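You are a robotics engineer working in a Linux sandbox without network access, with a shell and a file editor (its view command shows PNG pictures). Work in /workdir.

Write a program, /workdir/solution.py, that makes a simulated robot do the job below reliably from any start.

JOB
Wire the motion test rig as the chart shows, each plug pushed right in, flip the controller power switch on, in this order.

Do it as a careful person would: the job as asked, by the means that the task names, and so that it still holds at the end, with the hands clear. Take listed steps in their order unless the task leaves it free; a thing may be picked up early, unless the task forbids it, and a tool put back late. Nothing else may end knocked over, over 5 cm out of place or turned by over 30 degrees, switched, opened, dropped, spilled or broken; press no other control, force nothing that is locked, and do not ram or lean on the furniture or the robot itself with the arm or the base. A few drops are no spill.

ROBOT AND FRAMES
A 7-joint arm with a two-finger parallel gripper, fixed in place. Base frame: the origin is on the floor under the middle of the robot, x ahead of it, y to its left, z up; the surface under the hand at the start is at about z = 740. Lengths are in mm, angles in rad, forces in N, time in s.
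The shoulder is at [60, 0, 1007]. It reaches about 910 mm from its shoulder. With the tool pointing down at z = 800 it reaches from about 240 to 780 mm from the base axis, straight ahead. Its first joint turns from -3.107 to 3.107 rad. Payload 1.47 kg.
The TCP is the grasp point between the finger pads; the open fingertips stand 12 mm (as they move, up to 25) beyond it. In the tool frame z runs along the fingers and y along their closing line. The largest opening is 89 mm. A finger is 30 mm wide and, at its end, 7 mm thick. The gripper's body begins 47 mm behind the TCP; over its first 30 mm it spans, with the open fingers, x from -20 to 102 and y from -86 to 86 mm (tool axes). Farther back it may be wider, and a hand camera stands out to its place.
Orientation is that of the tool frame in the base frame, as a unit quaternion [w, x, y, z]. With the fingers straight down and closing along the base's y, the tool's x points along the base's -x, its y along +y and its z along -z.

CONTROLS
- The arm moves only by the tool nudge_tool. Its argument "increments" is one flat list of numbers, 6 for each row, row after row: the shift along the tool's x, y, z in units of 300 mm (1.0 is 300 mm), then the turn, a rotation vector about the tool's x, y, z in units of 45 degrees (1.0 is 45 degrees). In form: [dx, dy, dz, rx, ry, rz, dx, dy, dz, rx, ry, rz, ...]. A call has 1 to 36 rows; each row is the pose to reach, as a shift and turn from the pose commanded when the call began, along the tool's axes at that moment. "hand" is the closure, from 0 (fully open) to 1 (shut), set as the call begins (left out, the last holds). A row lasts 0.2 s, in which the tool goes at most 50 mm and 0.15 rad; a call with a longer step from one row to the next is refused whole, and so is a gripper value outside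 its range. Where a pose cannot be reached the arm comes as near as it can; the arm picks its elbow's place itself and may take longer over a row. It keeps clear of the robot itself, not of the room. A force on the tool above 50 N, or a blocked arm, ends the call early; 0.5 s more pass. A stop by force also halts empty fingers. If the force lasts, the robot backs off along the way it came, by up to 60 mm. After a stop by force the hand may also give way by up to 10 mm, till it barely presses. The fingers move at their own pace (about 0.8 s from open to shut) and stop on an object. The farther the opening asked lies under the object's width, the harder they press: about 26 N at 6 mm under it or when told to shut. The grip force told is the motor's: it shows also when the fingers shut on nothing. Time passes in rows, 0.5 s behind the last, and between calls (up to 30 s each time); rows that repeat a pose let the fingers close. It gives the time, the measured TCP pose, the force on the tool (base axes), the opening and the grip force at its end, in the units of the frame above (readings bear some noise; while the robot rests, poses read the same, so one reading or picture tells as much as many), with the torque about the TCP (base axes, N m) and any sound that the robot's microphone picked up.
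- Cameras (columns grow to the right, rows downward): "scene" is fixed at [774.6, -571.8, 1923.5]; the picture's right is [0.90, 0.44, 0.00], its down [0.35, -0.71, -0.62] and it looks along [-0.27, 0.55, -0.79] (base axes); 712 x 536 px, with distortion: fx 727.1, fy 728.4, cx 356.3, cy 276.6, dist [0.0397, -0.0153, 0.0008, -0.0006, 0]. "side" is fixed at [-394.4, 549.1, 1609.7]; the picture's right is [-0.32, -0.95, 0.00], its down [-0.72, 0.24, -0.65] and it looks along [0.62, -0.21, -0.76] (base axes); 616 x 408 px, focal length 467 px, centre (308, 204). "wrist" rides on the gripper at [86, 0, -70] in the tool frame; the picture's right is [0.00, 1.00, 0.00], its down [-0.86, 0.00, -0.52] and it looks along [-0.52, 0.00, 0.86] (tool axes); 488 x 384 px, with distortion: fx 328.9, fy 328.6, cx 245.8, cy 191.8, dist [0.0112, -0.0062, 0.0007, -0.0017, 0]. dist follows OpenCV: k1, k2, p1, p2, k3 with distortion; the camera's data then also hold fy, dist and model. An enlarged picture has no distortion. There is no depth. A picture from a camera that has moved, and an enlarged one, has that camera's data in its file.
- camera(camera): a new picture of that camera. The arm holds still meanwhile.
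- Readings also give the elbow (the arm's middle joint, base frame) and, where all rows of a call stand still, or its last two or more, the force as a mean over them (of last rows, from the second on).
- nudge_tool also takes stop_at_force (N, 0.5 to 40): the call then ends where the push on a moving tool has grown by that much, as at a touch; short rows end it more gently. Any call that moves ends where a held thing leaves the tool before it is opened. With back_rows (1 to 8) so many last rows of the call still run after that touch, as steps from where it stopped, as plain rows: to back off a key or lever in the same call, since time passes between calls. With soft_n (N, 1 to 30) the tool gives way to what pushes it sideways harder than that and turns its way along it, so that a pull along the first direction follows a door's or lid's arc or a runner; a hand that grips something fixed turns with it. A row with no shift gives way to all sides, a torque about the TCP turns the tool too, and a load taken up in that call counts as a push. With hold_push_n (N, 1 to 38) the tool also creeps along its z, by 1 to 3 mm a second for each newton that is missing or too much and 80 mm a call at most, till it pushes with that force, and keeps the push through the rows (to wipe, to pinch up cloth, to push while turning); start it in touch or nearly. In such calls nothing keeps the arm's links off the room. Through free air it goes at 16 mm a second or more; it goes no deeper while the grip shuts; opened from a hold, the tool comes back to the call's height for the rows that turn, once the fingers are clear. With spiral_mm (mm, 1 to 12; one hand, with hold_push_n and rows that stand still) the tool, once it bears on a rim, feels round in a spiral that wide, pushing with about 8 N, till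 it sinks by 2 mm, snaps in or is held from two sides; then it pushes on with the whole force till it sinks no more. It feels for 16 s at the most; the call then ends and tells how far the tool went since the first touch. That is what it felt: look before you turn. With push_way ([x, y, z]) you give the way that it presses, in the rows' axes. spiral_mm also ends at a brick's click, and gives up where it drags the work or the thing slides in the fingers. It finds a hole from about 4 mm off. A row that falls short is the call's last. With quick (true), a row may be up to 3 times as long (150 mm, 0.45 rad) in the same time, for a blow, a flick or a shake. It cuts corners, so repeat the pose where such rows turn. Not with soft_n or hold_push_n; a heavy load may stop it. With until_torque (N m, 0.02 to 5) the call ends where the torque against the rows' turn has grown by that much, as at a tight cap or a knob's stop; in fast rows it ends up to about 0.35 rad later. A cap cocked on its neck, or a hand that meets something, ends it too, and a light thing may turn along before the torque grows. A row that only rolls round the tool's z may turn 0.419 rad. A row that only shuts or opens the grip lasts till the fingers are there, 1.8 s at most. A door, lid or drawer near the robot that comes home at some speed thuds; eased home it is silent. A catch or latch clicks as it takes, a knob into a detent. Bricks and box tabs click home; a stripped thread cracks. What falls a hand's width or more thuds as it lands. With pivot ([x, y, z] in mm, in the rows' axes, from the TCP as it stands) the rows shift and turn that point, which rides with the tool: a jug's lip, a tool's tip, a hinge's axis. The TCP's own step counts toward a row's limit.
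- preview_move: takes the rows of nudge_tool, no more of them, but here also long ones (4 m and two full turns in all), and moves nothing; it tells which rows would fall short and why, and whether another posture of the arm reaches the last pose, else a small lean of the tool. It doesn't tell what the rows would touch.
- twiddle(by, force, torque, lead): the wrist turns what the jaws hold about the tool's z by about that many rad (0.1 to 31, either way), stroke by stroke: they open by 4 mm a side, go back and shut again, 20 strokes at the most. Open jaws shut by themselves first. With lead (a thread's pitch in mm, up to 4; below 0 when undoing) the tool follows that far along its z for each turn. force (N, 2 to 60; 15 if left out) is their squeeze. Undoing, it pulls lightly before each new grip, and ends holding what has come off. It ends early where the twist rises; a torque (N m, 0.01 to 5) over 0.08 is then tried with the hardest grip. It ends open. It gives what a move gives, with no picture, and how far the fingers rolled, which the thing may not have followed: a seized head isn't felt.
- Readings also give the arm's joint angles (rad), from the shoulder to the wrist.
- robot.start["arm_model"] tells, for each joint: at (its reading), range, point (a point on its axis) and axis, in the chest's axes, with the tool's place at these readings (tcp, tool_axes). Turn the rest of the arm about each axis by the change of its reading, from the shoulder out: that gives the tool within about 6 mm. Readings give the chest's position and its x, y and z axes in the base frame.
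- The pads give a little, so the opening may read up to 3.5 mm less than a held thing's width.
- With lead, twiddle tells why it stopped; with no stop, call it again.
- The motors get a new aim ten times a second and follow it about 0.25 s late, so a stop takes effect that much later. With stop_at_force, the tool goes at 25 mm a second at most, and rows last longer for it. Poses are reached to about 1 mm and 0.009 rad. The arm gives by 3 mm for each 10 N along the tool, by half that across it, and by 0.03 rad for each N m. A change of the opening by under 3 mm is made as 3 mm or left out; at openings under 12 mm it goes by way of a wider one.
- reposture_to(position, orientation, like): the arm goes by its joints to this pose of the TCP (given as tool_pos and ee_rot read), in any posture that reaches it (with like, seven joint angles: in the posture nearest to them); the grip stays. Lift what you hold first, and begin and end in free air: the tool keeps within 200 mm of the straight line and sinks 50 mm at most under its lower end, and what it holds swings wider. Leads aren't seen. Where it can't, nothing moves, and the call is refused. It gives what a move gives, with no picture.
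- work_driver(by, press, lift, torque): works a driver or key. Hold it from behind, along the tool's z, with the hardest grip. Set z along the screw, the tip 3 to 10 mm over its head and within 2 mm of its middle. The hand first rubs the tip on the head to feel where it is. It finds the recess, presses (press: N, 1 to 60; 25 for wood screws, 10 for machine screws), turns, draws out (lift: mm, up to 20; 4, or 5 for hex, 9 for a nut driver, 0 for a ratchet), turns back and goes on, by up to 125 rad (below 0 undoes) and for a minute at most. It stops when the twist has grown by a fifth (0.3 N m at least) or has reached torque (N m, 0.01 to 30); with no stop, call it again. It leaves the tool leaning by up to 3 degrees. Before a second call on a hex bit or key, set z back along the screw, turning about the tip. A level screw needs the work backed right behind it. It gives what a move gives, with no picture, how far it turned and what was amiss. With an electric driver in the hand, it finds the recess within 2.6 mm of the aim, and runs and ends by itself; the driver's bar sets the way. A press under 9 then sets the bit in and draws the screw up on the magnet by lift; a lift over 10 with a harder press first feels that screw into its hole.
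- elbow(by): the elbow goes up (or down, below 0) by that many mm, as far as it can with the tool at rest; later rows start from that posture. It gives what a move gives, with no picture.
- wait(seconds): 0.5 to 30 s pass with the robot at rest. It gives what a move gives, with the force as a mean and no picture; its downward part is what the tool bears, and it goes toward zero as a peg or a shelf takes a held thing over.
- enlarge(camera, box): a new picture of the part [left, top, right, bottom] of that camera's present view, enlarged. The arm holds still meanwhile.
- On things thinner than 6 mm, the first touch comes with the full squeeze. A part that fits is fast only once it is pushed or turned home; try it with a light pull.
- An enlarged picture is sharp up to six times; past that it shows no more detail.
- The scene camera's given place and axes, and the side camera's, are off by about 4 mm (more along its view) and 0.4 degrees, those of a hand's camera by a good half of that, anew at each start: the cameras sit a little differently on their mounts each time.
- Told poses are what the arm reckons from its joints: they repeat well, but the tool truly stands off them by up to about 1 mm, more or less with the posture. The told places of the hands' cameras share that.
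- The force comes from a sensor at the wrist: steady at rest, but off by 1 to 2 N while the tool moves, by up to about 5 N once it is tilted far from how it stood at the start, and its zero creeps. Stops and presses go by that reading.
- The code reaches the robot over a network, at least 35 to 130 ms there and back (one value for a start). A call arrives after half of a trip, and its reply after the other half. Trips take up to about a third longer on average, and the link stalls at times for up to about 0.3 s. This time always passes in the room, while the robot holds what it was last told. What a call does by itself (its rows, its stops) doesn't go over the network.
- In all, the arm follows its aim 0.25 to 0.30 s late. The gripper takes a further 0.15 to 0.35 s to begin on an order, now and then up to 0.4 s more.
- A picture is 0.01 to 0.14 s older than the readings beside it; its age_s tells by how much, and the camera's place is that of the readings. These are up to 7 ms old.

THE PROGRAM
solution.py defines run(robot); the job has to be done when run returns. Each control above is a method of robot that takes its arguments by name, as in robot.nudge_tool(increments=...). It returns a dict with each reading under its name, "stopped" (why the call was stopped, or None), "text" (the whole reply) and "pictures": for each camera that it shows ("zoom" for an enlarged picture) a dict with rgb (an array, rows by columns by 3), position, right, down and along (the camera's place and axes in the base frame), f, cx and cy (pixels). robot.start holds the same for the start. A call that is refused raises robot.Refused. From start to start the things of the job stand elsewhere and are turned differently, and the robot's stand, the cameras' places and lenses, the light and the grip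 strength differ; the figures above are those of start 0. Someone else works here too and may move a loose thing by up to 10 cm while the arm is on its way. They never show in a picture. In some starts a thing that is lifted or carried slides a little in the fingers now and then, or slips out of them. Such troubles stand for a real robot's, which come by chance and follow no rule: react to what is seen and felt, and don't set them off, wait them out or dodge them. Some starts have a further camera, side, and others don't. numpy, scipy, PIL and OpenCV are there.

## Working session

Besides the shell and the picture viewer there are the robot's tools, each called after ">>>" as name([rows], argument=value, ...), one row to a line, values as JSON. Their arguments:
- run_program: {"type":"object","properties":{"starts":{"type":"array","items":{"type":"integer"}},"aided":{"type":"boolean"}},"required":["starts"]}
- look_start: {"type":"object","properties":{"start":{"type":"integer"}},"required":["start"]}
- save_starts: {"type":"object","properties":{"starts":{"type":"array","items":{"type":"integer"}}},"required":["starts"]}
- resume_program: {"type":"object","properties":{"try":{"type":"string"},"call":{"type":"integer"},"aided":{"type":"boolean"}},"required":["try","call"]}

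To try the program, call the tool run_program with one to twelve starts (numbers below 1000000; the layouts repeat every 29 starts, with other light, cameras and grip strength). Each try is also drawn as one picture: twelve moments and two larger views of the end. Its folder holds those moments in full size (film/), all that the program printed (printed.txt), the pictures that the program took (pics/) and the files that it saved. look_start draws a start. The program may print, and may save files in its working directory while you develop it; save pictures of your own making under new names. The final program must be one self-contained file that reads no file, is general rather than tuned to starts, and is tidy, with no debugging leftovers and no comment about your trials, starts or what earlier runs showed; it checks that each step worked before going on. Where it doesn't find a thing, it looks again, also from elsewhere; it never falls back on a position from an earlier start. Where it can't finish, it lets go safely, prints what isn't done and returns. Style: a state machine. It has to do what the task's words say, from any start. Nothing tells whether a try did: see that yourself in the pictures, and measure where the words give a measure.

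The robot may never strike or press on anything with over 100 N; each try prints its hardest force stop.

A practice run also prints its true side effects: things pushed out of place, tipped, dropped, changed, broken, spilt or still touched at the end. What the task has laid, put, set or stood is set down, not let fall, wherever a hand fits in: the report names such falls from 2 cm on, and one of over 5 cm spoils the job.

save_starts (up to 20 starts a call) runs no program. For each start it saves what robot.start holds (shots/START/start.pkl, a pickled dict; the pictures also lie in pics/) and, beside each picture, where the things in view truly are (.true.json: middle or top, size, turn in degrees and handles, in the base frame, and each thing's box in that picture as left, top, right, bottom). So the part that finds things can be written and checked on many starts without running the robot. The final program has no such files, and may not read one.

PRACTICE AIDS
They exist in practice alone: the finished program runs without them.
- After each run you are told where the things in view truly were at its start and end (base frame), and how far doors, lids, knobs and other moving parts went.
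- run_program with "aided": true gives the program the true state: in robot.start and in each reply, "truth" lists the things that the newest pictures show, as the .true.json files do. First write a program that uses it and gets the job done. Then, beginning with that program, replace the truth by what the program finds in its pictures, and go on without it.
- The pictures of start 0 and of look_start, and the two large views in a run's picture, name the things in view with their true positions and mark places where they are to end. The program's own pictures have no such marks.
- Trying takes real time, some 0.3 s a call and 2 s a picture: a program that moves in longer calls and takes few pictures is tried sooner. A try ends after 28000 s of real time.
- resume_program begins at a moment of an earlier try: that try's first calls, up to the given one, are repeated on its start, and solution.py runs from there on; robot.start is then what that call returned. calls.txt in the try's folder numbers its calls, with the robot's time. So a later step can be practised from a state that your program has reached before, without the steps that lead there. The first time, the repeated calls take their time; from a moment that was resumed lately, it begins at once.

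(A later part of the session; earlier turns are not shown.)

```bash
cd /workdir; cat src/50_plugs.py src/60_table.py
```

```text
# ------------------------------------------------------------------- plugs

@dataclass
class Plug:
    """A plug lying on the table."""
    colour: str
    face: np.ndarray
    heading: float
    score: float = 1.0

    @property
    def middle(self):
        return self.face - level(self.heading) * PLUG_LENGTH / 2

    def local(self, points):
        return (points - self.face) @ turn(UP, self.heading)


@functools.lru_cache(maxsize=None)
def plug_corners(colour):
    """The corners of what shows in the plug's colour: a square tip hides the
    lower front, and white shows only where the light falls."""
    half = np.array([PLUG_LENGTH, PLUG_WIDTH[colour], PLUG_HEIGHT]) / 2
    return np.array([(half - PLUG_CHAMFER * (1 - keep)) * (x, y, z) - [half[0], 0, 0]
                     for x, y, z in itertools.product((-1, 1), repeat=3) for keep in np.eye(3)
                     if z > 0 or not (colour == "white" or (colour in SQUARE_TIPPED and x > 0 and keep[0]))])


def plug_outline(view, colour, face, axes, count=40):
    """Points of the body that make its outline in this picture, their pixels,
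    and the outward normals there."""
    corners = face + plug_corners(colour) @ axes.T
    px = view.project(corners)
    ring = ConvexHull(px).vertices
    ring = np.r_[ring, ring[0]]
    sides = np.diff(px[ring], axis=0)
    lengths = np.linalg.norm(sides, axis=1)
    run = np.r_[0, np.cumsum(lengths)]
    at = (np.arange(count) + 0.5) / count * run[-1]
    points = np.column_stack([np.interp(at, run, corners[ring, k]) for k in range(3)])
    normals = (sides[:, ::-1] * [1, -1] / lengths[:, None])[np.searchsorted(run, at) - 1]
    return points, view.project(points), normals


def values_at(image, px):
    px = np.asarray(px, np.float32)
    flat = px.reshape(-1, px.shape[-2], 2)
    return cv2.remap(image, flat[..., 0], flat[..., 1], cv2.INTER_LINEAR).reshape(px.shape[:-1] + image.shape[2:])


def plug_likeness(view, mask, bare, colour, face, axes, shifts):
    """How well the colour mask shows a plug with no cord at its tip and a sleeve,
    not bare table, behind it; for each shift in pixels."""
    points, px, normals = plug_outline(view, colour, face, axes)
    scale = view.focal[0] / ((face - view.origin) @ view.axes[2])
    local = (points - face) @ axes
    clear = (local[:, 0] > 4 - PLUG_LENGTH) | (np.abs(local[:, 1]) > 6)

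    def mean(pixels, image=mask):
        return values_at(image, pixels + shifts[:, None]).mean(1)

    def on_axis(*xs, ys=(-1.8, 0, 1.8)):
        return view.project(face + np.array([(x, y, 0) for x in xs for y in ys]) @ axes.T)

    body = np.minimum(mean(px - 2.2 * scale * normals), mean(on_axis(-6, -12, -18)))
    around = mean((px + 2.6 * scale * normals)[clear])
    rear = -PLUG_LENGTH - SLEEVE_LENGTH
    return (body - around + 0.4 * (mean(on_axis(rear + 3, rear, rear - 2)) - mean(on_axis(6, 9, 12, 17)))
            - 0.6 * mean(on_axis(rear + 5, rear + 3, ys=(-2.8, 2.8)), bare))


def fit_outline(view, mask, colour, face, heading):
    """Shift and turn the plug so that its outline meets the mask's edge."""
    for reach in (3.0, 1.5, 1.2):
        axes = turn(UP, heading)
        points, px, normals = plug_outline(view, colour, face, axes, 64)
        scale = view.focal[0] / ((face - view.origin) @ view.axes[2])
        offset, slope = strongest_rise(mask, px, -normals, max(reach * scale, 1.5))
        weight = np.clip(slope / max(np.percentile(slope, 70), 1e-3), 0, 1) ** 2
        middle = face - axes[:, 0] * PLUG_LENGTH / 2
        ways = [axes[:, 0], axes[:, 1], np.cross(UP, points - middle) / 10]
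        design = np.column_stack([((view.project(points + way) - px) * normals).sum(1)
                                  for way in ways] + [np.full(len(px), scale)]) / scale
        fit = least_squares(lambda x: np.r_[weight * (design @ x + offset / scale), 0.1 * x],
                            np.zeros(4), loss="cauchy", f_scale=0.4).x
        heading += fit[2] / 10
        face = middle + axes[:, :2] @ fit[:2] + level(heading) * PLUG_LENGTH / 2
    return face, heading


def plugs_in(view, maps, colour, hidden):
    """Plugs of this colour lying on the table, outside the hidden pixels."""
    mask, bare = (np.where(hidden, 0, maps[name]).astype(np.float32) for name in (colour, "table"))
    ground = view.on_level(view.size / 2, LYING_Z)
    scale = view.focal[0] / np.linalg.norm(ground - view.origin)
    thick = cv2.GaussianBlur(mask, (0, 0), 4.5 * scale)
    peaks = np.argwhere((thick > 0.45) & (thick == cv2.dilate(thick, np.ones((int(8 * scale) * 2 + 1,) * 2))))
    ring = np.array([r * level(a) for r in (26, 34) for a in np.arange(0, 6.28, 0.3)])
    found = []
    for row, column in sorted(peaks, key=lambda p: -thick[p[0], p[1]])[:12]:
        middle = view.on_level([column, row], LYING_Z)
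        around = (middle + ring)[view.shows(middle + ring)]
        if len(around) < 20 or values_at(maps["table"], view.project(around)).mean() < 0.25:
            continue
        step = view.focal[0] / ((middle - view.origin) @ view.axes[2])
        shifts = np.array(list(itertools.product(np.arange(-6, 6.1, 1.5) * step, repeat=2)))
        headings = np.arange(0, 2 * np.pi, np.pi / 16)
        scores = np.array([plug_likeness(view, mask, bare, colour, middle + level(h) * PLUG_LENGTH / 2,
                                         turn(UP, h), shifts) for h in headings])
        h, s = np.unravel_index(scores.argmax(), scores.shape)
        if scores[h, s] < 0.55:
            continue
        face = view.on_level([column, row] + shifts[s], LYING_Z) + level(headings[h]) * PLUG_LENGTH / 2
        face, heading = fit_outline(view, mask, colour, face, headings[h])
        score = plug_likeness(view, mask, bare, colour, face, turn(UP, heading), np.zeros((1, 2)))[0]
        if score > 0.6 and view.shows(face - np.outer([-3, 34], level(heading)), 2).all():
            found.append(Plug(colour, face, wrap(heading), score))
    return found


def distinct(plugs):
    kept = []
    for plug in sorted(plugs, key=lambda p: -p.score):
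        if all(np.linalg.norm(plug.middle - other.middle) > 13 for other in kept):
            kept.append(plug)
    return kept


def plug_edges(colour):
    """Points on those of the plug's edges that show from ahead and above,
    and the edges' directions."""
    c, top, lines = PLUG_CHAMFER, PLUG_HEIGHT / 2, []
    length, half_width, half_height = TIPS[colour]
    for s in (-1, 1):
        y, side, tip = s * (PLUG_WIDTH[colour] / 2 - c), s * PLUG_WIDTH[colour] / 2, s * half_width
        lines += [([-PLUG_LENGTH, 0, top - c], [-PLUG_LENGTH, y, top - c], 7), ([-c, 0, top], [-c, y, top], 6),
                  ([0, 0, top - c], [0, y, top - c], 6), ([c - PLUG_LENGTH, y, top], [-c, y, top], 12),
                  ([-c, y, top], [-c, side, top - c], 2), ([0, y, top - c], [-c, side, top - c], 2),
                  ([-c, side, top - c], [-c, side, c - top], 4)]
        if colour in SQUARE_TIPPED:
            end = length - 3
            lines += [([2, tip, half_height], [end, tip, half_height], 6),
                      ([end, 0, half_height], [end, tip, half_height], 6)]
        else:
            lines += [([0, y, c - top], [-c, side, c - top], 2), ([0, tip + s, c - top], [0, y, c - top], 3),
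                      ([length / 2, tip, 0], [length - 2, tip, 0], 5)]
    points = np.vstack([np.linspace(a, b, 2 * n + 1)[1::2] for a, b, n in lines])
    return points, np.vstack([np.tile(unit(np.subtract(b, a)), (n, 1)) for a, b, n in lines])


@dataclass
class Hold:
    """How a plug sits in the hand: its face in the tool frame, and the tool's
    pitch and roll that make it level."""
    face: np.ndarray
    pitch: float
    roll: float = 0.0

    def pose(self, face, heading):
        axes = tool_axes(heading, self.pitch, self.roll)
        return face - axes @ self.face, axes


def fit_held(view, colour, guess):
    """How the plug sits in the hand, searched around the guess, and how plainly
    its edges show there (0 to 1).  A plug that is gripped askew holds the jaws apart."""
    position, axes = view.tool
    points, along = plug_edges(colour)
    pivot = np.array([-PLUG_LENGTH / 2, 0, 0])
    middle = guess.face + pivot @ tool_axes(0, guess.pitch)
    ray = unit((middle - CAMERA_AT) * [1, 0, 1])
    ways = np.array([np.cross(ray, [0, 1, 0]), ray, [0, 1, 0]])
    shade = np.log(view.rgb.astype(np.float32) + 12)
    skew = (view.opening - PLUG_WIDTH[colour]) / 8

    def slopes(blur):
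        smooth = cv2.GaussianBlur(shade, (0, 0), blur)
        return np.dstack([np.gradient(smooth, axis=1), np.gradient(smooth, axis=0)]) * blur

    def merit(field_, shifts, pitch, roll):
        """The edges' contrast; the plug seldom moves along the line of sight without moving across it too."""
        rot = axes @ tool_axes(0, pitch, roll).T
        world = position + axes @ middle + (points - pivot) @ rot.T
        _, normals = pixel_normals(view, world, along @ rot.T, along @ rot.T)
        g = values_at(field_, view.project(world + (shifts @ ways @ axes.T)[:, None]))
        across = np.linalg.norm(g[..., :3] * normals[:, :1] + g[..., 3:] * normals[:, 1:], axis=-1)
        moved = 1.5 + np.abs(shifts[:, 0]) + 8 * abs(pitch - guess.pitch)
        return (across / (across + 0.05)).mean(1) - 0.012 * (shifts[:, 1] / moved) ** 2 - 0.003 * moved

    coarse, fine = slopes(2.5), slopes(1.3)
    shifts = np.array(list(itertools.product(np.arange(-9, 9, 0.33), (-6, -3, 0, 3, 6), np.arange(-2.4, 2.5, 0.4))))
    tilts = list(itertools.product(guess.pitch + np.arange(-0.6, 0.61, 0.04), (-skew, skew) if skew > 0.04 else (0.0,)))
    grid = np.array([merit(coarse, shifts, *tilt) for tilt in tilts])
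    fits = []
    for k in np.argsort(-grid.max(1))[:6]:
        start = np.r_[shifts[grid[k].argmax()], tilts[k]]
        simplex = np.vstack([start, start + np.diag([0.2, 1.0, 0.2, 0.02, 0.02])])
        fits.append(minimize(lambda x: -merit(fine, x[None, :3], *x[3:])[0], start, method="Nelder-Mead",
                             options={"initial_simplex": simplex, "xatol": 0.005, "fatol": 1e-4}))
    best = min(fits, key=lambda fit: fit.fun)
    return Hold(middle + best.x[:3] @ ways - pivot @ tool_axes(0, *best.x[3:]), *best.x[3:]), -best.fun



# ------------------------------------------------------------------- table

# The rig's solid parts: u from, u to, v from, v to, height over the table.
BLOCKS = np.array([
    (-260, 372, 0, 85, 67),                                  # housings
    (-116, -60, 3, 62, 82), (-180, -146, 10, 50, 82),        # fan, end stop
    (-245, -221, 14, 46, 122), (-10, 10, 12, 48, 90),        # probe, switch
    (231, 277, 7, 55, 108), (319, 365, 7, 55, 108),          # motors
    (245, 263, 20, 42, 126), (333, 351, 20, 42, 126),        # their shafts
    (-220, 380, 110, 400, 270),                              # chart
], float)
EDGE_V = -280.0    # the table's front edge
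CORD_RADIUS = 2.5
CORD_Z = TABLE_Z + CORD_RADIUS
CORD_DROP = ((32, 60, 90, 120, 145), TABLE_Z + np.array([38, 35, 24, 11, 2.5]))    # z by distance from a socket
TRACE_STEP = 6.0
PAD_HALF, PAD_THICKNESS, FINGER_REACH = 15.0, 7.0, 25.3


def corners_of(blocks):
    return (np.column_stack([blocks[:, 0], blocks[:, 2], np.full(len(blocks), TABLE_Z - 50)]),
            np.column_stack([blocks[:, 1], blocks[:, 3], TABLE_Z + blocks[:, 4]]))


def gap_to(blocks, points):
    """How far the nearest of the points stays from the blocks."""
    low, high = corners_of(blocks)
    return np.maximum(low - points[:, None], points[:, None] - high).max(-1).min()


@functools.lru_cache(maxsize=None)
def hand_points(opening):
    """Points on the outside of the hand, in the tool frame."""
    points = []
    for z in np.r_[np.arange(FINGER_REACH, -72, -4), 17]:
        outer = np.interp(-z, [-17.1, -17, 22, 37, 47], [PAD_THICKNESS, 14.5, 17, 37, 51])
        spread = np.interp(-z, [22, 47], [opening / 2, 7 + opening / 4])
        depth = PAD_HALF if z > -18 else 20
        points += [(x, s * (spread + y), z) for x in np.linspace(-depth, depth, 5)
                   for y in (0, outer / 2, outer) for s in (-1, 1)]
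    points += [(s * x, y, z) for x, z in ((25, -48), (32, -62), (38, -76), (55, -86), (55, -120))
               for y in np.linspace(-51, 51, 11) for s in (-1, 1)]
    points += [(x, y, -62) for x in np.linspace(38, 109, 9) for y in (-20, -7, 7, 20)]
    return np.array(points)


def hidden_in(view, rig, blocks):
    """The pixels in which the fingers, the blocks or the floor show instead of the table."""
    rays, origin = view.pixel_rays()[::2, ::2] @ rig.axes.T, rig.local(view.origin)
    hidden = origin[1] + rays[..., 1] * (TABLE_Z - origin[2]) / np.minimum(rays[..., 2], -1e-3) < EDGE_V - 12
    for low, high in zip(*corners_of(blocks)):
        low[2] = TABLE_Z + (high[2] - TABLE_Z - 18) * (high[1] <= 0)    # plugs in sockets overhang
        ends = (np.array([low - 1, high + 1]) - origin)[:, None, None] / (rays + 1e-9)
        hidden |= np.maximum(ends.min(0).max(-1), 0) < ends.max(0).min(-1)
    hidden = cv2.resize(hidden.astype(np.uint8), tuple(map(int, view.size)), interpolation=cv2.INTER_NEAREST)
    position, axes = view.tool
    reach = np.interp(view.opening, [26, 49, 89], [FINGER_REACH, 23, 12.3])
    for s in (-1, 1):
        finger = np.array([(x, s * (view.opening / 2 + y), z) for x in (-PAD_HALF, PAD_HALF)
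                           for y, z in ((0, reach), (8, reach), (15, reach - 8), (0, -30), (40, -30))])
        cv2.fillConvexPoly(hidden, cv2.convexHull(view.project(position + finger @ axes.T).astype(np.int32)), 1)
    return hidden > 0


class Table:
    """The loose plugs and the cords, as some pictures show them."""

    def __init__(self, views, rig, filled, mirages=()):
        self.rig, self.filled = rig, list(filled)
        self.blocks = np.vstack([BLOCKS] + [(u - 8, u + 8, -PLUG_LENGTH - SLEEVE_LENGTH, 0, 46)
                                            for u in map(rig.u_of, filled)])
        seen = [(view, colour_maps(view), hidden_in(view, rig, self.blocks)) for view in views]
        self.plugs = distinct(
            plug for view, maps, hidden in seen for colour in CHART for plug in plugs_in(view, maps, colour, hidden)
            if plug.score > 0.95 or all(np.linalg.norm(plug.middle - place) > 15 for place in mirages))
        self.plugs = [plug for colour in CHART for plug in self.plugs_of(colour)[:len(self.open_sockets(colour))]]
        self.cords = {}
        for colour in CHART:
            points = np.vstack([self.cord_in(*picture, colour) for picture in seen])
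            self.cords[colour] = points[np.unique(np.round(points[:, :2] / 2), axis=0, return_index=True)[1]]

    def cord_in(self, view, maps, hidden, colour):
        """Where this colour's pixels are: on the table, on the way down from a socket, or on a plug."""
        near_table = cv2.blur(maps["table"], (2 * int(view.focal[0] / 40) + 1,) * 2) > 0.12
        pixels = np.argwhere((maps[colour] > 0.55) & near_table & ~hidden)[:, ::-1]
        rays = view.rays(pixels)

        def at(z):
            return view.origin + rays * (z - view.origin[2]) / np.minimum(rays[:, 2:], -1e-3)

        points, keep = at(CORD_Z), np.ones(len(rays), bool)
        for socket in set(dict(CHART[colour])).intersection(self.filled):
            hanging, mouth = at(CORD_Z), self.rig.sockets[socket]
            for _ in range(8):
                run = np.linalg.norm((hanging - mouth)[:, :2], axis=1, keepdims=True)
                hanging = (hanging + at(np.interp(run, *CORD_DROP))) / 2
            u, v, _ = self.rig.axes @ (hanging - mouth).T
            below = (abs(u) < -0.6 * v) & (hanging[:, 2] > points[:, 2])
            points[below] = hanging[below]
        for plug in self.plugs:
            length, half_width, half_height = TIPS[plug.colour]
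            x, y, _ = plug.local(at(LYING_Z + half_height / 2)).T
            if plug.colour == colour:
                keep &= (abs(x + PLUG_LENGTH / 2) > PLUG_LENGTH / 2 + 8) | (abs(y) > 12)
            elif colour == "white":    # the metal tips look white too
                keep &= (abs(x - length / 2) > length / 2 + 3) | (abs(y) > half_width + 2)
            on_top = at(CORD_Z + PLUG_HEIGHT)
            x, y, _ = plug.local(on_top).T
            across = (abs(x + PLUG_LENGTH / 2) < PLUG_LENGTH / 2) & (abs(y) < 6.5)
            points[across] = on_top[across]
        return points[keep]

    def fill_in(self, wider, view, without):
        """Add what a wider look has shown beyond this table's one picture."""
        self.plugs += [plug for plug in wider.plugs if plug is not without
                       and all(np.linalg.norm(plug.middle - other.middle) > 13 for other in self.plugs)]
        for colour, points in wider.cords.items():
            self.cords[colour] = np.vstack([self.cords[colour], points[~view.shows(points)]])

    def open_sockets(self, colour):
        """This lead's empty sockets, from right to left."""
        return [name for name, _ in sorted(CHART[colour], key=lambda end: end[1]) if name not in self.filled]

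    def plugs_of(self, colour):
        return [plug for plug in self.plugs if plug.colour == colour]

    def touching(self, first, second):
        """Whether these two cords cross or lie against each other."""
        a, b = (self.cords[colour][self.cords[colour][:, 2] < LYING_Z, :2] for colour in (first, second))
        return len(a) > 0 and len(b) > 0 and (distance_matrix(a, b) < 4).any(1).sum() >= 3

    def clearance(self, position, axes, opening, ignore=None):
        """How far the hand stays from the rig and from the plugs."""
        points = position + hand_points(opening) @ axes.T
        gaps = [gap_to(self.blocks, self.rig.local(points)) - 2]
        for plug in self.plugs:
            if plug is not ignore and np.linalg.norm(plug.middle - position) < 100:
                block = np.array([[-PLUG_LENGTH - SLEEVE_LENGTH, TIPS[plug.colour][0], -7.5, 7.5, PLUG_HEIGHT]])
                gaps.append(gap_to(block, plug.local(points) + LYING_Z * UP))
        return min(gaps)

    def cords_at(self, frame, along, across, skip=None, raised=False):
        """The area of cord on both sides of a frame's axis, within these ranges."""
        count = 0
        for colour, points in self.cords.items():
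            if colour != skip:
                x, y, z = frame.local(points).T
                count += ((x > along[0]) & (x < along[1]) & (abs(y) > across[0]) & (abs(y) < across[1])
                          & ((z > 2) | (not raised))).sum()
        return 4 * count

    def trace(self, plug):
        """Places along the plug's cord to its far end, each heading toward the plug."""
        points = self.cords[plug.colour][:, :2]
        points = points[(distance_matrix(points, points) < 6).sum(1) >= 8]
        start = plug.face - level(plug.heading) * (PLUG_LENGTH + SLEEVE_LENGTH) if plug.score > 0.9 else plug.middle
        nodes = np.vstack([start[:2], points])
        gaps = distance_matrix(nodes, nodes)
        effort, before = dijkstra(np.where(gaps < 40, gaps * (1 + gaps / 12), 0), indices=0, return_predecessors=True)
        path = [np.argmax(np.where(np.isfinite(effort), effort, 0))]
        while path[0]:
            path.insert(0, before[path[0]])
        run = np.r_[0, np.cumsum(gaps[path[:-1], path[1:]])]
        line = np.column_stack([np.interp(np.arange(0, run[-1], TRACE_STEP), run, nodes[path, k]) for k in (0, 1)])
        places = []
        for behind, here, beyond in zip(line, line[2:], line[4:]):
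            near = points[np.linalg.norm(points - here, axis=1) < 6]
            places.append(Plug(plug.colour, at_height(near.mean(0) if len(near) else here, LYING_Z),
                               np.arctan2(*(behind - beyond)[::-1]), float(len(near) > 0)))
        return places


def gap_at_socket(view, rig, socket):
    """How far the plug stands out of this socket, or None if it is not there."""
    colour, mouth, axes = SOCKET_COLOUR[socket], rig.sockets[socket], turn(UP, rig.heading)
    mask = np.where(hidden_in(view, rig, BLOCKS[:1]), 0, colour_maps(view)[colour]).astype(np.float32)
    x, y = np.meshgrid(np.arange(-48, -6, 0.25), np.arange(-14, 14.1, 0.25))
    top = view.sample(mask, mouth + np.stack([x, y, np.full_like(x, PLUG_HEIGHT / 2 - PLUG_CHAMFER)], -1) @ axes.T)
    across = y[(top > 0.5) & (abs(x + 21) < 3)]
    if not len(across):
        return None
    flanks = [top[abs(y[:, 0] - np.median(across) - side) < 0.5].mean(0) for side in (-5.3, 5.3)]
    body = np.minimum(*flanks) > 0.5    # wider than the sleeve to both sides
    steps = np.cumsum(body[::-1] - 0.5)[::-1]
    if steps.max() < 4:
        return None
    return -x[0, steps.argmax()] - PLUG_LENGTH
```

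```bash
cd /workdir; cat src/30_vision.py src/40_rig.py; cat dev/trace.py; cat dev/show.py dev/res.py dev/ed.py dev/sum.sh
```

```text
# ------------------------------------------------------------------ vision

def ramp(x, low, high):
    return np.clip((x - low) / (high - low), 0, 1)


def against_table(view):
    """The logarithms of each pixel's red, green and blue over the table's.  What
    overexposure has cut off is filled in as if the table, white or red showed there."""
    rgb = cv2.GaussianBlur(view.rgb.astype(np.float32), (0, 0), 0.6) + 3
    red, green, blue = np.log(rgb / (view.brown + 3)).transpose(2, 0, 1)
    headroom, cut = max(np.log(255 / view.brown[2]), 0.05), rgb > 250
    pale = ramp(blue, 0.4 * headroom, headroom)
    blue = blue + pale * max(0, 0.75 - headroom)
    green = np.where(cut[..., 0] & cut[..., 1], np.maximum(green, blue - 0.2 * pale), green)
    pink = ramp(blue - green, 0.04, 0.16) * (green < 0)
    red = np.where(cut[..., 0], np.maximum(red, green - 0.17 * pale + 0.6 * pink), red)
    ratio = np.dstack([red, green, blue]).astype(np.float32)
    bare = (abs(red - green) < 0.12) & (abs(blue - green) < 0.12) & (green > -0.8)
    return ratio - np.median(ratio[bare], 0) if bare.sum() > 2000 else ratio


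def colour_maps(view):
    """For each colour, how far each pixel has it: 0 for the table, 1 for a plug."""
    ratio = against_table(view)
    a, b, light = ratio[..., 0] - ratio[..., 1], ratio[..., 2] - ratio[..., 1], ratio.max(-1)
    lit = ramp(light, -1.1, -0.8)
    maps = {
        "red": ramp(a, 0.15, 0.6) * ramp(a - b, 0.05, 0.3) * ramp(b, -0.5, -0.3) * lit,
        "green": ramp(-a, 0.3, 0.7) * ramp(b, 0.15, 0.0) * lit,
        "blue": ramp(b - a, 0.55, 1.1) * ramp(b, 0.2, 0.4) * ramp(-a, 0.15, 0.35) * lit,
        "yellow": ramp(-b, 0.15, 0.6) * ramp(np.abs(a), 0.4, 0.25) * ramp(light, -0.6, -0.3),
        "white": (ramp(ratio[..., 2], 0.25, 0.7) * ramp(ratio[..., 0], -0.05, 0.2) * ramp(-a, 0.03, 0.09)
                  * ramp(np.hypot(a + 0.17, b - 0.2), 0.3, 0.2)),
        "purple": ramp(b, 0.4, 0.7) * ramp(a, -0.1, 0.05) * lit,
        "table": ramp(np.hypot(a, b), 0.16, 0.09) * ramp(light, -0.9, -0.6) * ramp(light, 0.5, 0.35),
    }
    if view.brown[0] > 220:    # the plugs' tops are washed out, but not their rims
        size = int(6 * view.focal[0] / (view.origin[2] - TABLE_Z)) * 2 + 1
        for colour in ("red", "green", "blue", "yellow"):
            maps[colour] = cv2.morphologyEx(np.minimum(1.4 * maps[colour], 1), cv2.MORPH_CLOSE,
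                                            cv2.getStructuringElement(cv2.MORPH_ELLIPSE, (size, size)))
    return maps


def pixel_normals(view, points, along, outward):
    """Where edge points show, and unit vectors across their edges."""
    px = view.project(points)
    tangent = view.project(points + along) - px
    normals = tangent[:, ::-1] * [1, -1] / np.linalg.norm(tangent, axis=1, keepdims=True)
    flip = np.sign(((view.project(points + outward) - px) * normals).sum(1, keepdims=True))
    return px, normals * np.where(flip == 0, 1, flip)


def strongest_rise(image, px, normals, reach):
    """Distance along each normal to where the image rises fastest, and that slope."""
    steps = np.arange(-reach, reach + 0.01, 0.25)
    line = (px[:, None] + steps[:, None] * normals[:, None]).astype(np.float32)
    profile = cv2.remap(image, line[..., 0], line[..., 1], cv2.INTER_CUBIC, borderMode=cv2.BORDER_REPLICATE)
    slope = ndimage.gaussian_filter1d(profile, 3.0, axis=1, order=1, mode="nearest") * 4
    best, rows = np.clip(slope.argmax(1), 1, len(steps) - 2), np.arange(len(px))
    before, peak, after = (slope[rows, best + k] for k in (-1, 0, 1))
    shift = np.clip(0.5 * (before - after) / np.minimum(before - 2 * peak + after, -1e-9), -1, 1)
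    return steps[best] + 0.25 * shift, peak


def finger_outline(opening):
    """Points on the outline of the fully open fingers, with the directions
    along and out of their edges, in the tool frame."""
    edges = []
    for s in (-1, 1):
        inner, outer = s * opening / 2, s * (opening / 2 + 7.35)
        for start, end, out in (
                ([10, inner, 11.7], [-10, inner, 11.7], [0, -s, 0]),
                ([-14.85, inner, 7], [-14.85, inner, -10], [0, -s, 0]),
                ([15, outer, 8], [15, outer, -1], [0, s, 0]),
                ([14.7, inner + 3.5 * s, 11.5], [14.7, inner + 6 * s, 11.5], [1, 0, 1])):
            edges += [(p, unit(np.subtract(end, start)), out) for p in np.linspace(start, end, 12)]
    return [np.array(column, float) for column in zip(*edges)]


def fit_mount(views):
    """The wrist camera's true place on the hand, from the open fingers in these pictures."""
    view = views[0]
    image = np.max([v.rgb.astype(np.float32).mean(-1) for v in views], 0)
    position, axes = view.tool
    points, along, outward = (x @ axes.T for x in finger_outline(view.opening))
    camera = position + axes @ CAMERA_AT

    def apparent(mount):
        spin = Rotation.from_rotvec(axes @ mount[3:]).as_matrix()
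        return (position + points - camera - axes @ mount[:3]) @ spin + camera

    mount = np.zeros(6)
    for reach in (18, 5, 3):
        px, normals = pixel_normals(view, apparent(mount), along, outward)
        offset, slope = strongest_rise(image, px, normals, reach)
        seen, weight = px + offset[:, None] * normals, np.clip(slope / 12, 0, 1) ** 2

        def residuals(m):
            misfit = ((view.project(apparent(m)) - seen) * normals).sum(1)
            return np.r_[weight * misfit, m[:3] / 6, m[3:] / 0.004]

        mount = least_squares(residuals, mount, loss="soft_l1", f_scale=0.5, x_scale=[1] * 3 + [0.01] * 3).x
    return mount


# --------------------------------------------------------------------- rig

@dataclass
class Rig:
    origin: np.ndarray      # on the floor, under the sockets' face, level with the switch
    heading: float          # into the face
    sockets: dict = field(default_factory=dict)

    @property
    def axes(self):
        return np.array([level(self.heading + np.pi / 2), level(self.heading), UP])

    def local(self, points):
        return (np.asarray(points, float) - self.origin) @ self.axes.T

    def world(self, points):
        return self.origin + np.asarray(points, float) @ self.axes

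    def u_of(self, socket):
        return self.local(self.sockets[socket])[0]

    def shifted(self, shift):
        return Rig(self.origin + shift, self.heading, {name: point + shift for name, point in self.sockets.items()})


def housings_in(view):
    """Middles of the coloured blobs that are about as big as a device."""
    maps, found = colour_maps(view), []
    for colour in HOUSINGS:
        mask = (maps[colour] > 0.4).astype(np.uint8)
        depth = cv2.distanceTransform(cv2.morphologyEx(mask, cv2.MORPH_CLOSE, np.ones((3, 3))), cv2.DIST_L2, 3)
        count, labels, stats, middles = cv2.connectedComponentsWithStats((depth > 1.5).astype(np.uint8))
        for k in np.flatnonzero(stats[1:, cv2.CC_STAT_AREA] > 40) + 1:
            point = view.on_level(middles[k], SOCKET_Z)
            scale = (point - view.origin) @ view.axes[2] / view.focal[0]
            if (np.hypot(*point[:2]) < 1100 and 900 < stats[k, cv2.CC_STAT_AREA] * scale ** 2 < 9000
                    and depth[labels == k].max() * scale > 9):
                found.append((colour, point))
    return found


def locate_rig(views):
    """A first idea of the rig's place, from the row of coloured devices."""
    blobs = [blob for view in views for blob in housings_in(view)]
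    best, best_score = None, 0
    for (c0, p0), (c1, p1) in itertools.permutations(blobs, 2):
        span = HOUSINGS[c1] - HOUSINGS[c0]
        if span < 300 or abs(np.linalg.norm(p1 - p0) - span) > 50:
            continue
        left = unit(p1 - p0)
        zero = (p0 + p1 - left * (HOUSINGS[c0] + HOUSINGS[c1])) / 2
        agree = [(c, p) for c, p in blobs if np.linalg.norm(zero + left * HOUSINGS[c] - p) < 40]
        colours = len({c for c, _ in agree})
        if colours >= 3 and np.cross(zero, left)[2] > 0 and 100 * colours + len(agree) > best_score:
            best, best_score = agree, 100 * colours + len(agree)
    if best is None:
        return None
    left, zero = np.polyfit([HOUSINGS[c] for c, _ in best], [p for _, p in best], 1)
    heading = np.arctan2(left[1], left[0]) - np.pi / 2
    return Rig(at_height(zero - 18 * level(heading), 0), heading)


def brown_in(views, rig):
    """The colour that these pictures give to the table in front of the rig."""
    u, v = np.meshgrid(np.arange(-300.0, 400.0, 5), np.arange(-220.0, -40.0, 5))
    points = rig.world(np.stack([u, v, np.full_like(u, TABLE_Z)], -1))
    samples = np.vstack([view.sample(view.rgb, points)[view.shows(points)] for view in views])
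    brown = np.median(samples, 0) if len(samples) else TABLE_BROWN
    return brown if brown[0] < 248 else TABLE_BROWN * brown[2] / TABLE_BROWN[2]    # overexposed


def trace_plate(view, image, middle, rig):
    """The middle of a socket's white plate from its four edges, or None."""
    left = rig.axes[0]
    spread = np.linspace(-0.75, 0.75, 7)[:, None]
    offsets, along, inward = [], [], []
    for across, run, (half, length) in ((left, UP, PLATE_HALF), (UP, left, PLATE_HALF[::-1])):
        for s in (-1, 1):
            offsets.append(s * half * across + spread * length * run)
            along.append(np.tile(run, (len(spread), 1)))
            inward.append(np.tile(-s * across, (len(spread), 1)))
    offsets, along, inward = map(np.vstack, (offsets, along, inward))
    for reach in (3.5, 2.0):
        px, normals = pixel_normals(view, middle + offsets, along, inward)
        rise, slope = strongest_rise(image, px, normals, reach)
        design = np.column_stack([normals, np.abs(inward[:, 2]), 1 - np.abs(inward[:, 2])])
        fit = np.linalg.lstsq(design, rise, rcond=None)[0]
        middle = view.on_level(view.project(middle) + fit[:2], SOCKET_Z)
    if np.std(rise - design @ fit) > 0.35 or np.abs(fit[2:]).max() > 1.2 or slope.min() < 2:
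        return None
    return middle


def plates_in(view, rig):
    """Middles of the socket plates that show whole in this picture."""
    image = view.rgb.min(-1).astype(np.float32)
    u, z = np.meshgrid(np.arange(-340.0, 440.0), np.arange(-45.0, 45.0))
    face = rig.world(np.stack([u, np.zeros_like(u), SOCKET_Z + z], -1))
    flat = view.sample(image, face)
    tu, tz = np.abs(np.meshgrid(np.arange(-17, 18), np.arange(-13, 14)))
    plate = (tu <= PLATE_HALF[0]) & (tz <= PLATE_HALF[1])
    match = np.max([cv2.matchTemplate(flat, cv2.GaussianBlur((plate & ~hole).astype(np.float32), (0, 0), 1.0),
                                      cv2.TM_CCOEFF_NORMED)
                    for hole in (np.hypot(tu, tz) < 3.5, (tu < 7) & (tz < 6))], 0)
    found = []
    for row, column in np.argwhere((match > 0.6) & (match == ndimage.maximum_filter(match, 21))):
        point = face[row + 13, column + 17]
        if view.shows(point, 25):
            middle = trace_plate(view, image, view.on_level(view.project(point), SOCKET_Z), rig)
            if middle is not None:
                found.append(middle)
    return found


def measure_rig(views, rough):
    """The rig with those of its sockets that these pictures show, or None."""
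    seen = [(point, view) for view in views for point in plates_in(view, rough)]
    if len(seen) < 5:
        return None
    local = rough.local([point for point, _ in seen])
    slope = np.median([(a[1] - b[1]) / (a[0] - b[0]) for a, b in itertools.combinations(local, 2)
                       if abs(a[0] - b[0]) > 60] or [0.0])
    depth = np.median(local[:, 1] - slope * local[:, 0])
    in_row = np.abs(local[:, 1] - slope * local[:, 0] - depth) < 4
    if np.ptp(local[in_row, 0]) > 100:
        slope, depth = np.polyfit(local[in_row, 0], local[in_row, 1], 1)
    rig = Rig(rough.world([0, depth, 0]), rough.heading - np.arctan(slope))
    seen = [item for item, keep in zip(seen, in_row) if keep]
    us = rig.local([point for point, _ in seen])[:, 0]
    controller = np.array([ends[0][1] for ends in CHART.values()])
    shifts = np.arange(-40, 40, 0.5)
    misfit = [np.minimum(np.abs(controller[:, None] + s - us).min(1), 6).sum() for s in shifts]
    shift = shifts[np.argmin(misfit)]
    rig.origin, us = rig.world([shift, 0, 0]), us - shift
    for number, (name, about) in enumerate(end for ends in CHART.values() for end in ends):
        near = [seen[k] for k in np.flatnonzero(np.abs(us - about) < (20 if number % 2 else 5))]
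        if near:
            weights = [np.linalg.norm(point - view.origin) ** -6 for point, view in near]
            rig.sockets[name] = np.average([point for point, _ in near], 0, weights)
    return rig



# ---- development tracing
import pickle, traceback
_LOG=[]; _DATA=[]; _N=[0]
def _p(*a):
    s=' '.join(str(x) for x in a); _LOG.append(s)
def _r(x,n=1): return np.round(np.asarray(x,float),n).tolist()
class _Spy:
    def __init__(s,robot): s._r=robot; s.start=robot.start; s.Refused=robot.Refused
    def __getattr__(s,name):
        f=getattr(s._r,name)
        def g(**k):
            _N[0]+=1; r=f(**k)
            if name in('nudge_tool','reposture_to'):
                heard=[l for l in r['text'].split('\n') if 'heard' in l or 'first touch' in l]
                if r['stopped'] or heard: _p('     #%d'%_N[0],'STOP' if r['stopped'] else '',(r['stopped'] or '')[:70],' '.join(heard)[:200],'F',_r(r['ft_force']),'z',r['tool_pos'][2],'w',r['gripper_width'])
            if 'out of reach' in r['text'] and name=='nudge_tool': _p('     #%d'%_N[0],'SHORT',r['text'].split('out of reach')[1].split('\n')[0][34:160])
            if 'truth' in r: _Spy.truth=r['truth']
            return r
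        return g
_Spy.truth=None
_fit=fit_held
def fit_held(view,colour,g):
    r=_fit(view,colour,g); _DATA.append(('held',_N[0],dict(view.__dict__),colour,g.face,g.pitch))
    _p('     held #%d'%_N[0],_r(g.face),'d',_r(r[0].face-g.face),'roll',round(r[0].roll,2),'pitch',round(g.pitch,2),'d',round(r[0].pitch-g.pitch,3),'q',round(r[1],2),'w',view.opening); return r
_ti=Table.__init__
def _tinit(s,views,rig,filled,*a):
    _ti(s,views,rig,filled,*a); _DATA.append(('table',_N[0],[dict(v.__dict__) for v in views],dict(rig.__dict__),list(filled),_Spy.truth))
    _p('     table #%d'%_N[0],' '.join('%s(%d,%d,%d|%.2f)'%(p.colour[0],*rig.local(p.middle)[:2],np.degrees(wrap(p.heading-rig.heading)),p.score) for p in sorted(s.plugs,key=lambda p:p.colour)))
Table.__init__=_tinit
_ph=Arm.press
def _push(s,way,force,rows,**k):
    j=_Spy.job; g=j.gap() if j.hold else 0; n=s.snaps; _ph(s,way,force,rows,**k); P,R=s.measured()
    if j.hold: _p('     push',force,'spiral' if 'spiral_mm' in k else 'soft','from',_r(g),s.snaps>n,'face-socket',_r(j.rig.axes@(P+R@j.hold.face-j.rig.sockets[j.socket])),'F',_r(j.rig.axes@s.force),'w',s.opening,'tilt',_r(rotvec(R@tool_axes(j.rig.heading,j.hold.pitch).T)@j.rig.axes.T,3))
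Arm.press=_push
_gs=gap_at_socket
def gap_at_socket(view,rig,socket):
    r=_gs(view,rig,socket); _DATA.append(('gap',_N[0],dict(view.__dict__),dict(rig.__dict__),socket)); _p('     gap #%d'%_N[0],socket,r); return r
_ps=plan_slide
def plan_slide(kin,table,plug,socket,*a):
    r=_ps(kin,table,plug,socket,*a); _p('     slideplan',r and (_r(table.rig.local(plug.middle)[:2],0),'plug' if r[0].lift>5 else 'cord',_r(table.rig.local(r[0].target.face)[:2],0),'by',_r((table.rig.axes@r[1])[:2],0))); return r
_de=Job.descend
def _desc(s,g):
    r=_de(s,g)
    if not r: _p('     descend failed, off',_r(s.arm.position-g.position),'joints',_r(s.arm.joints,2))
    return r
Job.descend=_desc
_so=Job.shut_on
def _shut(s,g):
    _so(s,g)
    if not s.holding(): _p('     shut',s.arm.opening,'z',_r(s.arm.measured()[0][2])); _snap(s,'shut',s.arm.look_closely(g.target.middle,2.5))
Job.shut_on=_shut
def _make(spy):
    job=Job(spy); return job,job.find_rig
def _snap(job,tag,view=None):
    _DATA.append(('pic',_N[0]+(view is None),dict((view or job.arm.look()).__dict__))); _p('     pic #%d'%_N[0],tag)
def run(robot):
    job,state=_make(_Spy(robot)); names=[]; _Spy.job=job
    try:
        while state is not None:
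            n=state.__name__; x=''; names.append(n)
            if n=='aim': x=(job.plug.colour,job.socket,round(float(job.plug.score),2))
            if n=='grip': g=job.grasp; x=dict(p=g.pitch,r=round(float(g.roll),2),o=g.opening,s=g.setback,l=g.lift,c=round(float(g.cost),1))
            if n=='lift': x=job.arm.opening
            if n in('check_hold','slide'): x=(_r(job.arm.joints[:3]),job.arm.opening)
            _p('#%d %.0fs'%(_N[0],job.arm.reply['time']),n,x)
            state=state()
    except Exception:
        _p(traceback.format_exc()); print(traceback.format_exc()[-600:])
    open('log.txt','w').write('\n'.join(_LOG)+'\n'); pickle.dump(_DATA,open('data.pkl','wb'))
    C=Counter(names); print(int(job.arm.reply['time']),{k:C[k] for k in C if k in('survey','tug','lay_aside','let_go','insert','slide','reseat','turn_over','haul')},dict(job.failures))
import sys; sys.path.insert(0,'/workdir/dev')
from lib import *
# usage: show.py cols scale run:n,n,n[.k] ...
ims=[]
for a in sys.argv[3:]:
    d,ns=a.split(':'); L=runlog(d)
    for n in ns.split(','):
        n,_,k=n.partition('.')
        for e in L:
            if e[1]==int(n):
                vs=e[2] if isinstance(e[2],list) else [e[2]]
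                for v in ([vs[int(k)]] if k else vs):
                    im=gam(V(v)); cv2.putText(im,f'{d[4:]} #{n}',(4,14),0,0.5,(0,255,255),1); ims.append(im)
mosaic(ims,int(sys.argv[1]),'/workdir/view/a.png',float(sys.argv[2]))
# usage: res.py RUN CALL [experiment.py] -> solution.py that resumes at a survey table's call
import sys; sys.path.insert(0,'/workdir/dev')
from lib import *; import subprocess,base64
run,call=sys.argv[1],int(sys.argv[2]); L=runlog(run)
e=[e for e in L if e[0]=='table' and e[1]<=call][-1]; v=V(e[2][0])
s=int(run.split('start')[1]); st=pickle.load(open(f'/workdir/shots/{s%29}/start.pkl','rb'))
nom=S.View(st['pictures']['wrist']); P0,R0=S.pose_of(st); P,R=v.tool
mount=np.r_[(v.origin-P)@R-(nom.origin-P0)@R0, S.rotvec((v.axes@R).T@(nom.axes@R0))]
first=V([e for e in L if e[0]=='table'][0][2][0])
w={k:x for k,x in st['pictures']['wrist'].items() if k!='rgb'}; w.update(f=first.focal[0],fy=first.focal[1],cx=first.centre[0],cy=first.centre[1],dist=first.dist.tolist())
base={k:st[k] for k in('arm_model','chest position','chest axes','tool_pos','ee_rot')}
blob=base64.b64encode(pickle.dumps((base,w,tuple(first.size),e[3],e[4],mount))).decode()
print('mount',mount.round(4),'filled',e[4])
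subprocess.run('/workdir/dev/mk.sh')
open('/workdir/solution.py','a').write(f'''
import base64
def _make(spy):
    base,w,size,rig,filled,mount=pickle.loads(base64.b64decode("{blob}")); now=spy.start
    w['rgb']=np.zeros((size[1],size[0],3),np.uint8); spy.start=dict(now,**base); spy.start['pictures']={{'wrist':w}}
    job=Job(spy); job.arm.reply=spy._r.wait(seconds=0.5); job.arm.resync(); job.arm.mount=mount; job.arm.brown=np.array({S.brown_in([V(x) for x in [e for e in L if e[0]=='table'][0][2]],rig_of(e[3])).tolist()})
    job.rig=Rig(rig['origin'],rig['heading'],rig['sockets']); job.filled=filled; _N[0]={call}+1
    return job,_first(job)
def _first(job): return job.survey
'''+(open(sys.argv[3]).read() if sys.argv[3:] else ''))
def sub(p,a,b,n=1):
    s=open(p).read(); assert s.count(a)>=1,(p,a); open(p,'w').write(s.replace(a,b) if n==0 else s.replace(a,b,n))
def cut(p,a,b,new):
    s=open(p).read(); i=s.index(a); j=s.index(b,i) if b else len(s); open(p,'w').write(s[:i]+new+s[j:])
#!/bin/bash
# sum.sh RUN... -> one line per pick
for d in "$@"; do echo "== $d"; python3 - "$d" <<'P'
import sys,re,numpy as np
out=''
for l in open(f'/workdir/runs/{sys.argv[1]}/log.txt'):
    m=re.match(r"#(\d+) (\d+)s (\w+) ?(.*)",l)
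    if m:
        n,t,s,x=m.groups()
        if s=='aim': x=eval(x); out+=f"\n#{n} {x[1].replace('controller ','')}"+('' if x[2]>1 else f'({x[2]})')
        elif s=='grip': g=eval(x); out+='' if g['c']<.5 else ' g(%s)'%','.join(f'{k}{float(v):g}' for k,v in g.items() if (k,v) not in(('p',0),('r',0),('s',5),('l',1.8),('o',26)))
        elif s=='lift': out+=f' w{x}'
        elif s in('tug','slide','lay_aside','let_go','reseat','turn_over','haul'): out+=f' #{n}:{s}'
        elif s in('inspect','flip_switch','finish'): out+=f'\n#{n} {t}s {s}'
    elif 'held #' in l:
        q=float(l.split()[-3]); d=float(l.split()[-5]); out+=(f' q{q}' if q<.62 else '')+(f' dp{d}' if abs(d)>.1 else '')
    elif ' push 3' in l:
        m=re.search(r"push \d+ (\w+) from (\S+) (True|False) face-socket \[(.*?), (.*?),",l); out+=' '+('S' if m[1]=='spiral' else '')+m[2]+('ok' if m[3]=='True' else f'F[{m[4]},{m[5]}]')
    elif 'slideplan' in l or 'tugplan' in l: out+=' '+re.sub(r"\.0|[' ]",'',l.split('plan')[1].strip())
    elif 'SHORT' in l: out+=' short'
    elif 'passed its limit' in l: out+=' LIMIT'
    elif 'descend failed' in l: out+=' DF'
    elif ' gap #' in l: out+=' '+l.split()[-1]
    elif 'Error' in l: out+='\n'+l
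print(re.sub(r'ok\n#\d+ ','ok | ',out.strip()))
P
done
```

```bash
cd /workdir; cd dev; python3 show.py 2 1.3 048_start178:575,585 ; ls ../runs/048_start178/pics | tail
```

```text
624_wrist.json
624_wrist.png
627_wrist.json
627_wrist.png
630_wrist.json
630_wrist.png
632_zoom.json
632_zoom.png
641_zoom.json
641_zoom.png
```

View /workdir/view/a.png

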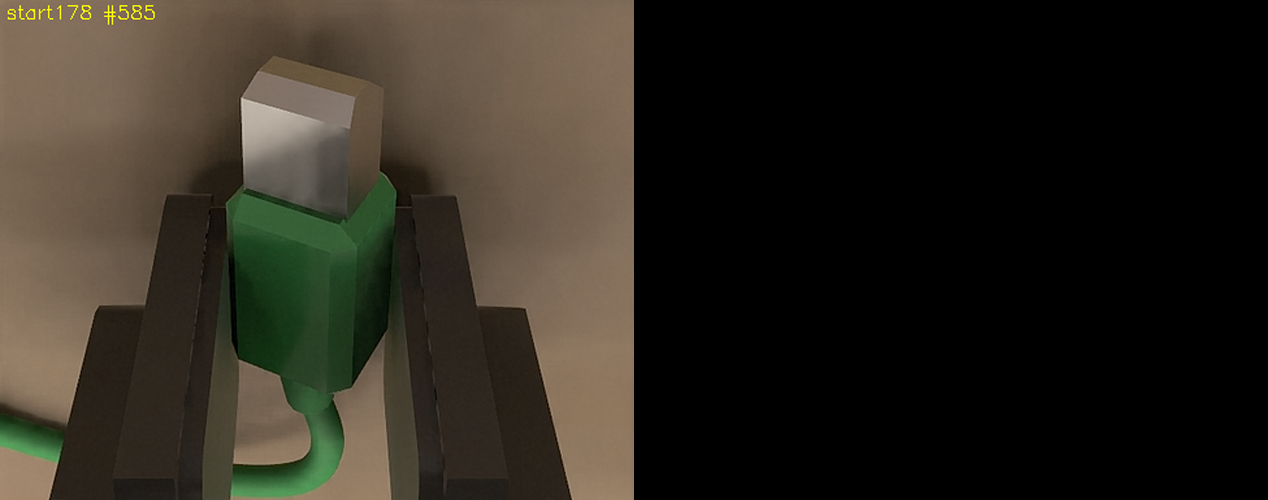

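```bash
cd /workdir; dev/sum.sh 047_start178 047_start176 047_start185
```

```text
== 047_start178
#24 end stop w14.0 10.8ok | PROBE g(r-0.2,l1.6,c0.8) w14.0 9.7ok | STOP w14.0 13.2ok | bed probe w14.0 11.3ok | fan w14.0 12.7ok | FAN(0.97) g(o24,l6,c1.5) w14.0 #212:lay_aside
#226 Y g(p0.34,r-0.2,l1.6,c1.5) w15.5 dp-0.104 13.1F[0.6,-2.1] q0.57 dp-0.351 #252:lay_aside
#267 X #269:slide ([9,-184],plug,[11,-179],by,[19,46])
#290 X motor g(p0.12,o21,c0.5) w14.8 #304:lay_aside
#319 X g(o24,l6,c1.5) w15.2 11.7ok | FAN w14.0 8.8ok | X motor w14.8 13.8ok | Y g(o21,s-7,c3.1) #428:slide ([205,-90],plug,[205,-90],by,[30,-0])
#449 Y w14.0 #457:turn_over
#475 Y motor w14.0 #486:turn_over
#504 Y motor w15.2 8.8ok | Y w14.0 #542:turn_over
#562 Y #577:slide ([53,-215],plug,[53,-215],by,[28,11])
#600 Y #612:slide ([73,-228],plug,[73,-228],by,[-21,21])
#635 Y #650:slide ([75,-235],plug,[75,-235],by,[12,28])
#671 Y #684:slide ([84,-240],plug,[84,-240],by,[30,-0])
#704 Y #717:slide ([109,-247],plug,[109,-247],by,[-11,28])
#735 Y #747:slide ([114,-256],plug,[114,-256],by,[35,35])
#767 Y(0.66) #773:slide None
#783 Y(0.68) #792:slide None
#831 1488s finish
== 047_start176
#21 fan g(p0.12,r0.2,l1.6,c1) w14.8 9.3ok | FAN w14.0 10.9ok | X w14.8 #102:let_go
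#115 STOP(0.82) g(o21,s-7,c3.1) w14.0 #126:lay_aside
#141 STOP w14.0 11.7ok | end stop w14.0 11.1ok | X motor w14.0 #218:turn_over
#235 bed probe w14.0 17.4ok | PROBE g(o24,l6,c1.5) w14.0 13.8ok | Y motor w14.8 12.5ok | Y w14.8 9.4ok | X motor w15.2 11.5ok | X #412:slide ([55,-83],cord,[204,-138],by,[130,0])
#429 X(0.88) #432:slide ([53,-79],plug,[53,-79],by,[38,-92])
#452 X(0.0) #458:slide ([56,-77],cord,[78,-113],by,[92,-92])
#478 X(0.81) #481:slide ([63,-57],cord,[144,-105],by,[130,0])
#506 X(0.75) #509:slide ([74,-58],cord,[190,-119],by,[130,0])
#528 X(0.66) #531:slide ([74,-58],cord,[160,-104],by,[130,0])
#554 X(0.67) g(o21,s-7,l6,c6.6) DF #564:slide ([78,-61],cord,[115,-81],by,[71,-71])
#584 X(0.0) #590:slide ([69,-57],cord,[166,-100],by,[75,0])
#612 X(0.0) #615:slide ([66,-54],cord,[158,-89],by,[75,0])
#635 X(0.0) #641:slide ([71,-57],cord,[116,-83],by,[130,0])
#661 X(0.64) #664:slide ([75,-66],cord,[117,-80],by,[92,-92])
#685 X(0.0) #687:slide ([72,-51],cord,[228,-143],by,[120,50])
#705 X(0.0) #708:slide ([70,-51],cord,[206,-131],by,[130,0])
#730 X(0.0) #733:slide ([66,-54],cord,[115,-82],by,[92,-92])
#753 X(0.0) #755:slide ([74,-46],cord,[134,-94],by,[92,-92])
#775 X(0.0) #778:slide ([69,-54],cord,[186,-122],by,[100,0])
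#823 1615s finish
== 047_start185
#25 fan g(p0.22,r0.28,l1.52,c1.6) w14.3 q0.51 11.1F[-0.8,4.8]
#59 FAN w13.9 7.8ok | Y w15.2 13.4ok | Y motor w14.9 13.8ok | X w15.2 14.6ok | X motor w14.9 12.6ok | end stop w13.9 17.9ok | STOP w13.9 14.3ok | PROBE g(o24,l6,c1.5) w13.9 16.6ok | bed probe w13.9 18.2ok | 643s inspect 4.75 4.5 None 4.25 4.5 4.0 4.5 4.25 4.25 3.25
#375 fan(0.98) #377:slide ([-166,-69],plug,[-177,-58],by,[-0,-100])
#395 fan(0.99) #397:slide ([-166,-68],cord,[-130,-93],by,[50,-0])
#416 fan(0.99) #418:slide ([-167,-68],plug,[-179,-75],by,[50,-0])
#434 fan(0.99) g(p0.22,o21,s-7,l6,c9.1) DF #443:slide ([-167,-68],cord,[-134,-95],by,[50,-120])
#463 fan(1.0) #465:slide ([-169,-66],plug,[-180,-55],by,[-0,-100])
#486 fan g(o21,s-7,l6,c5.7) DF #496:slide ([-170,-89],plug,[-182,-86],by,[38,-92])
#517 fan g(o21,s-7,l6,c5.5) DF #527:slide ([-172,-88],plug,[-182,-81],by,[38,-92])
#547 fan g(o21,s-7,l6,c5.7) DF #558:slide ([-174,-87],cord,[-104,-143],by,[46,-19])
#608 1110s finish
```

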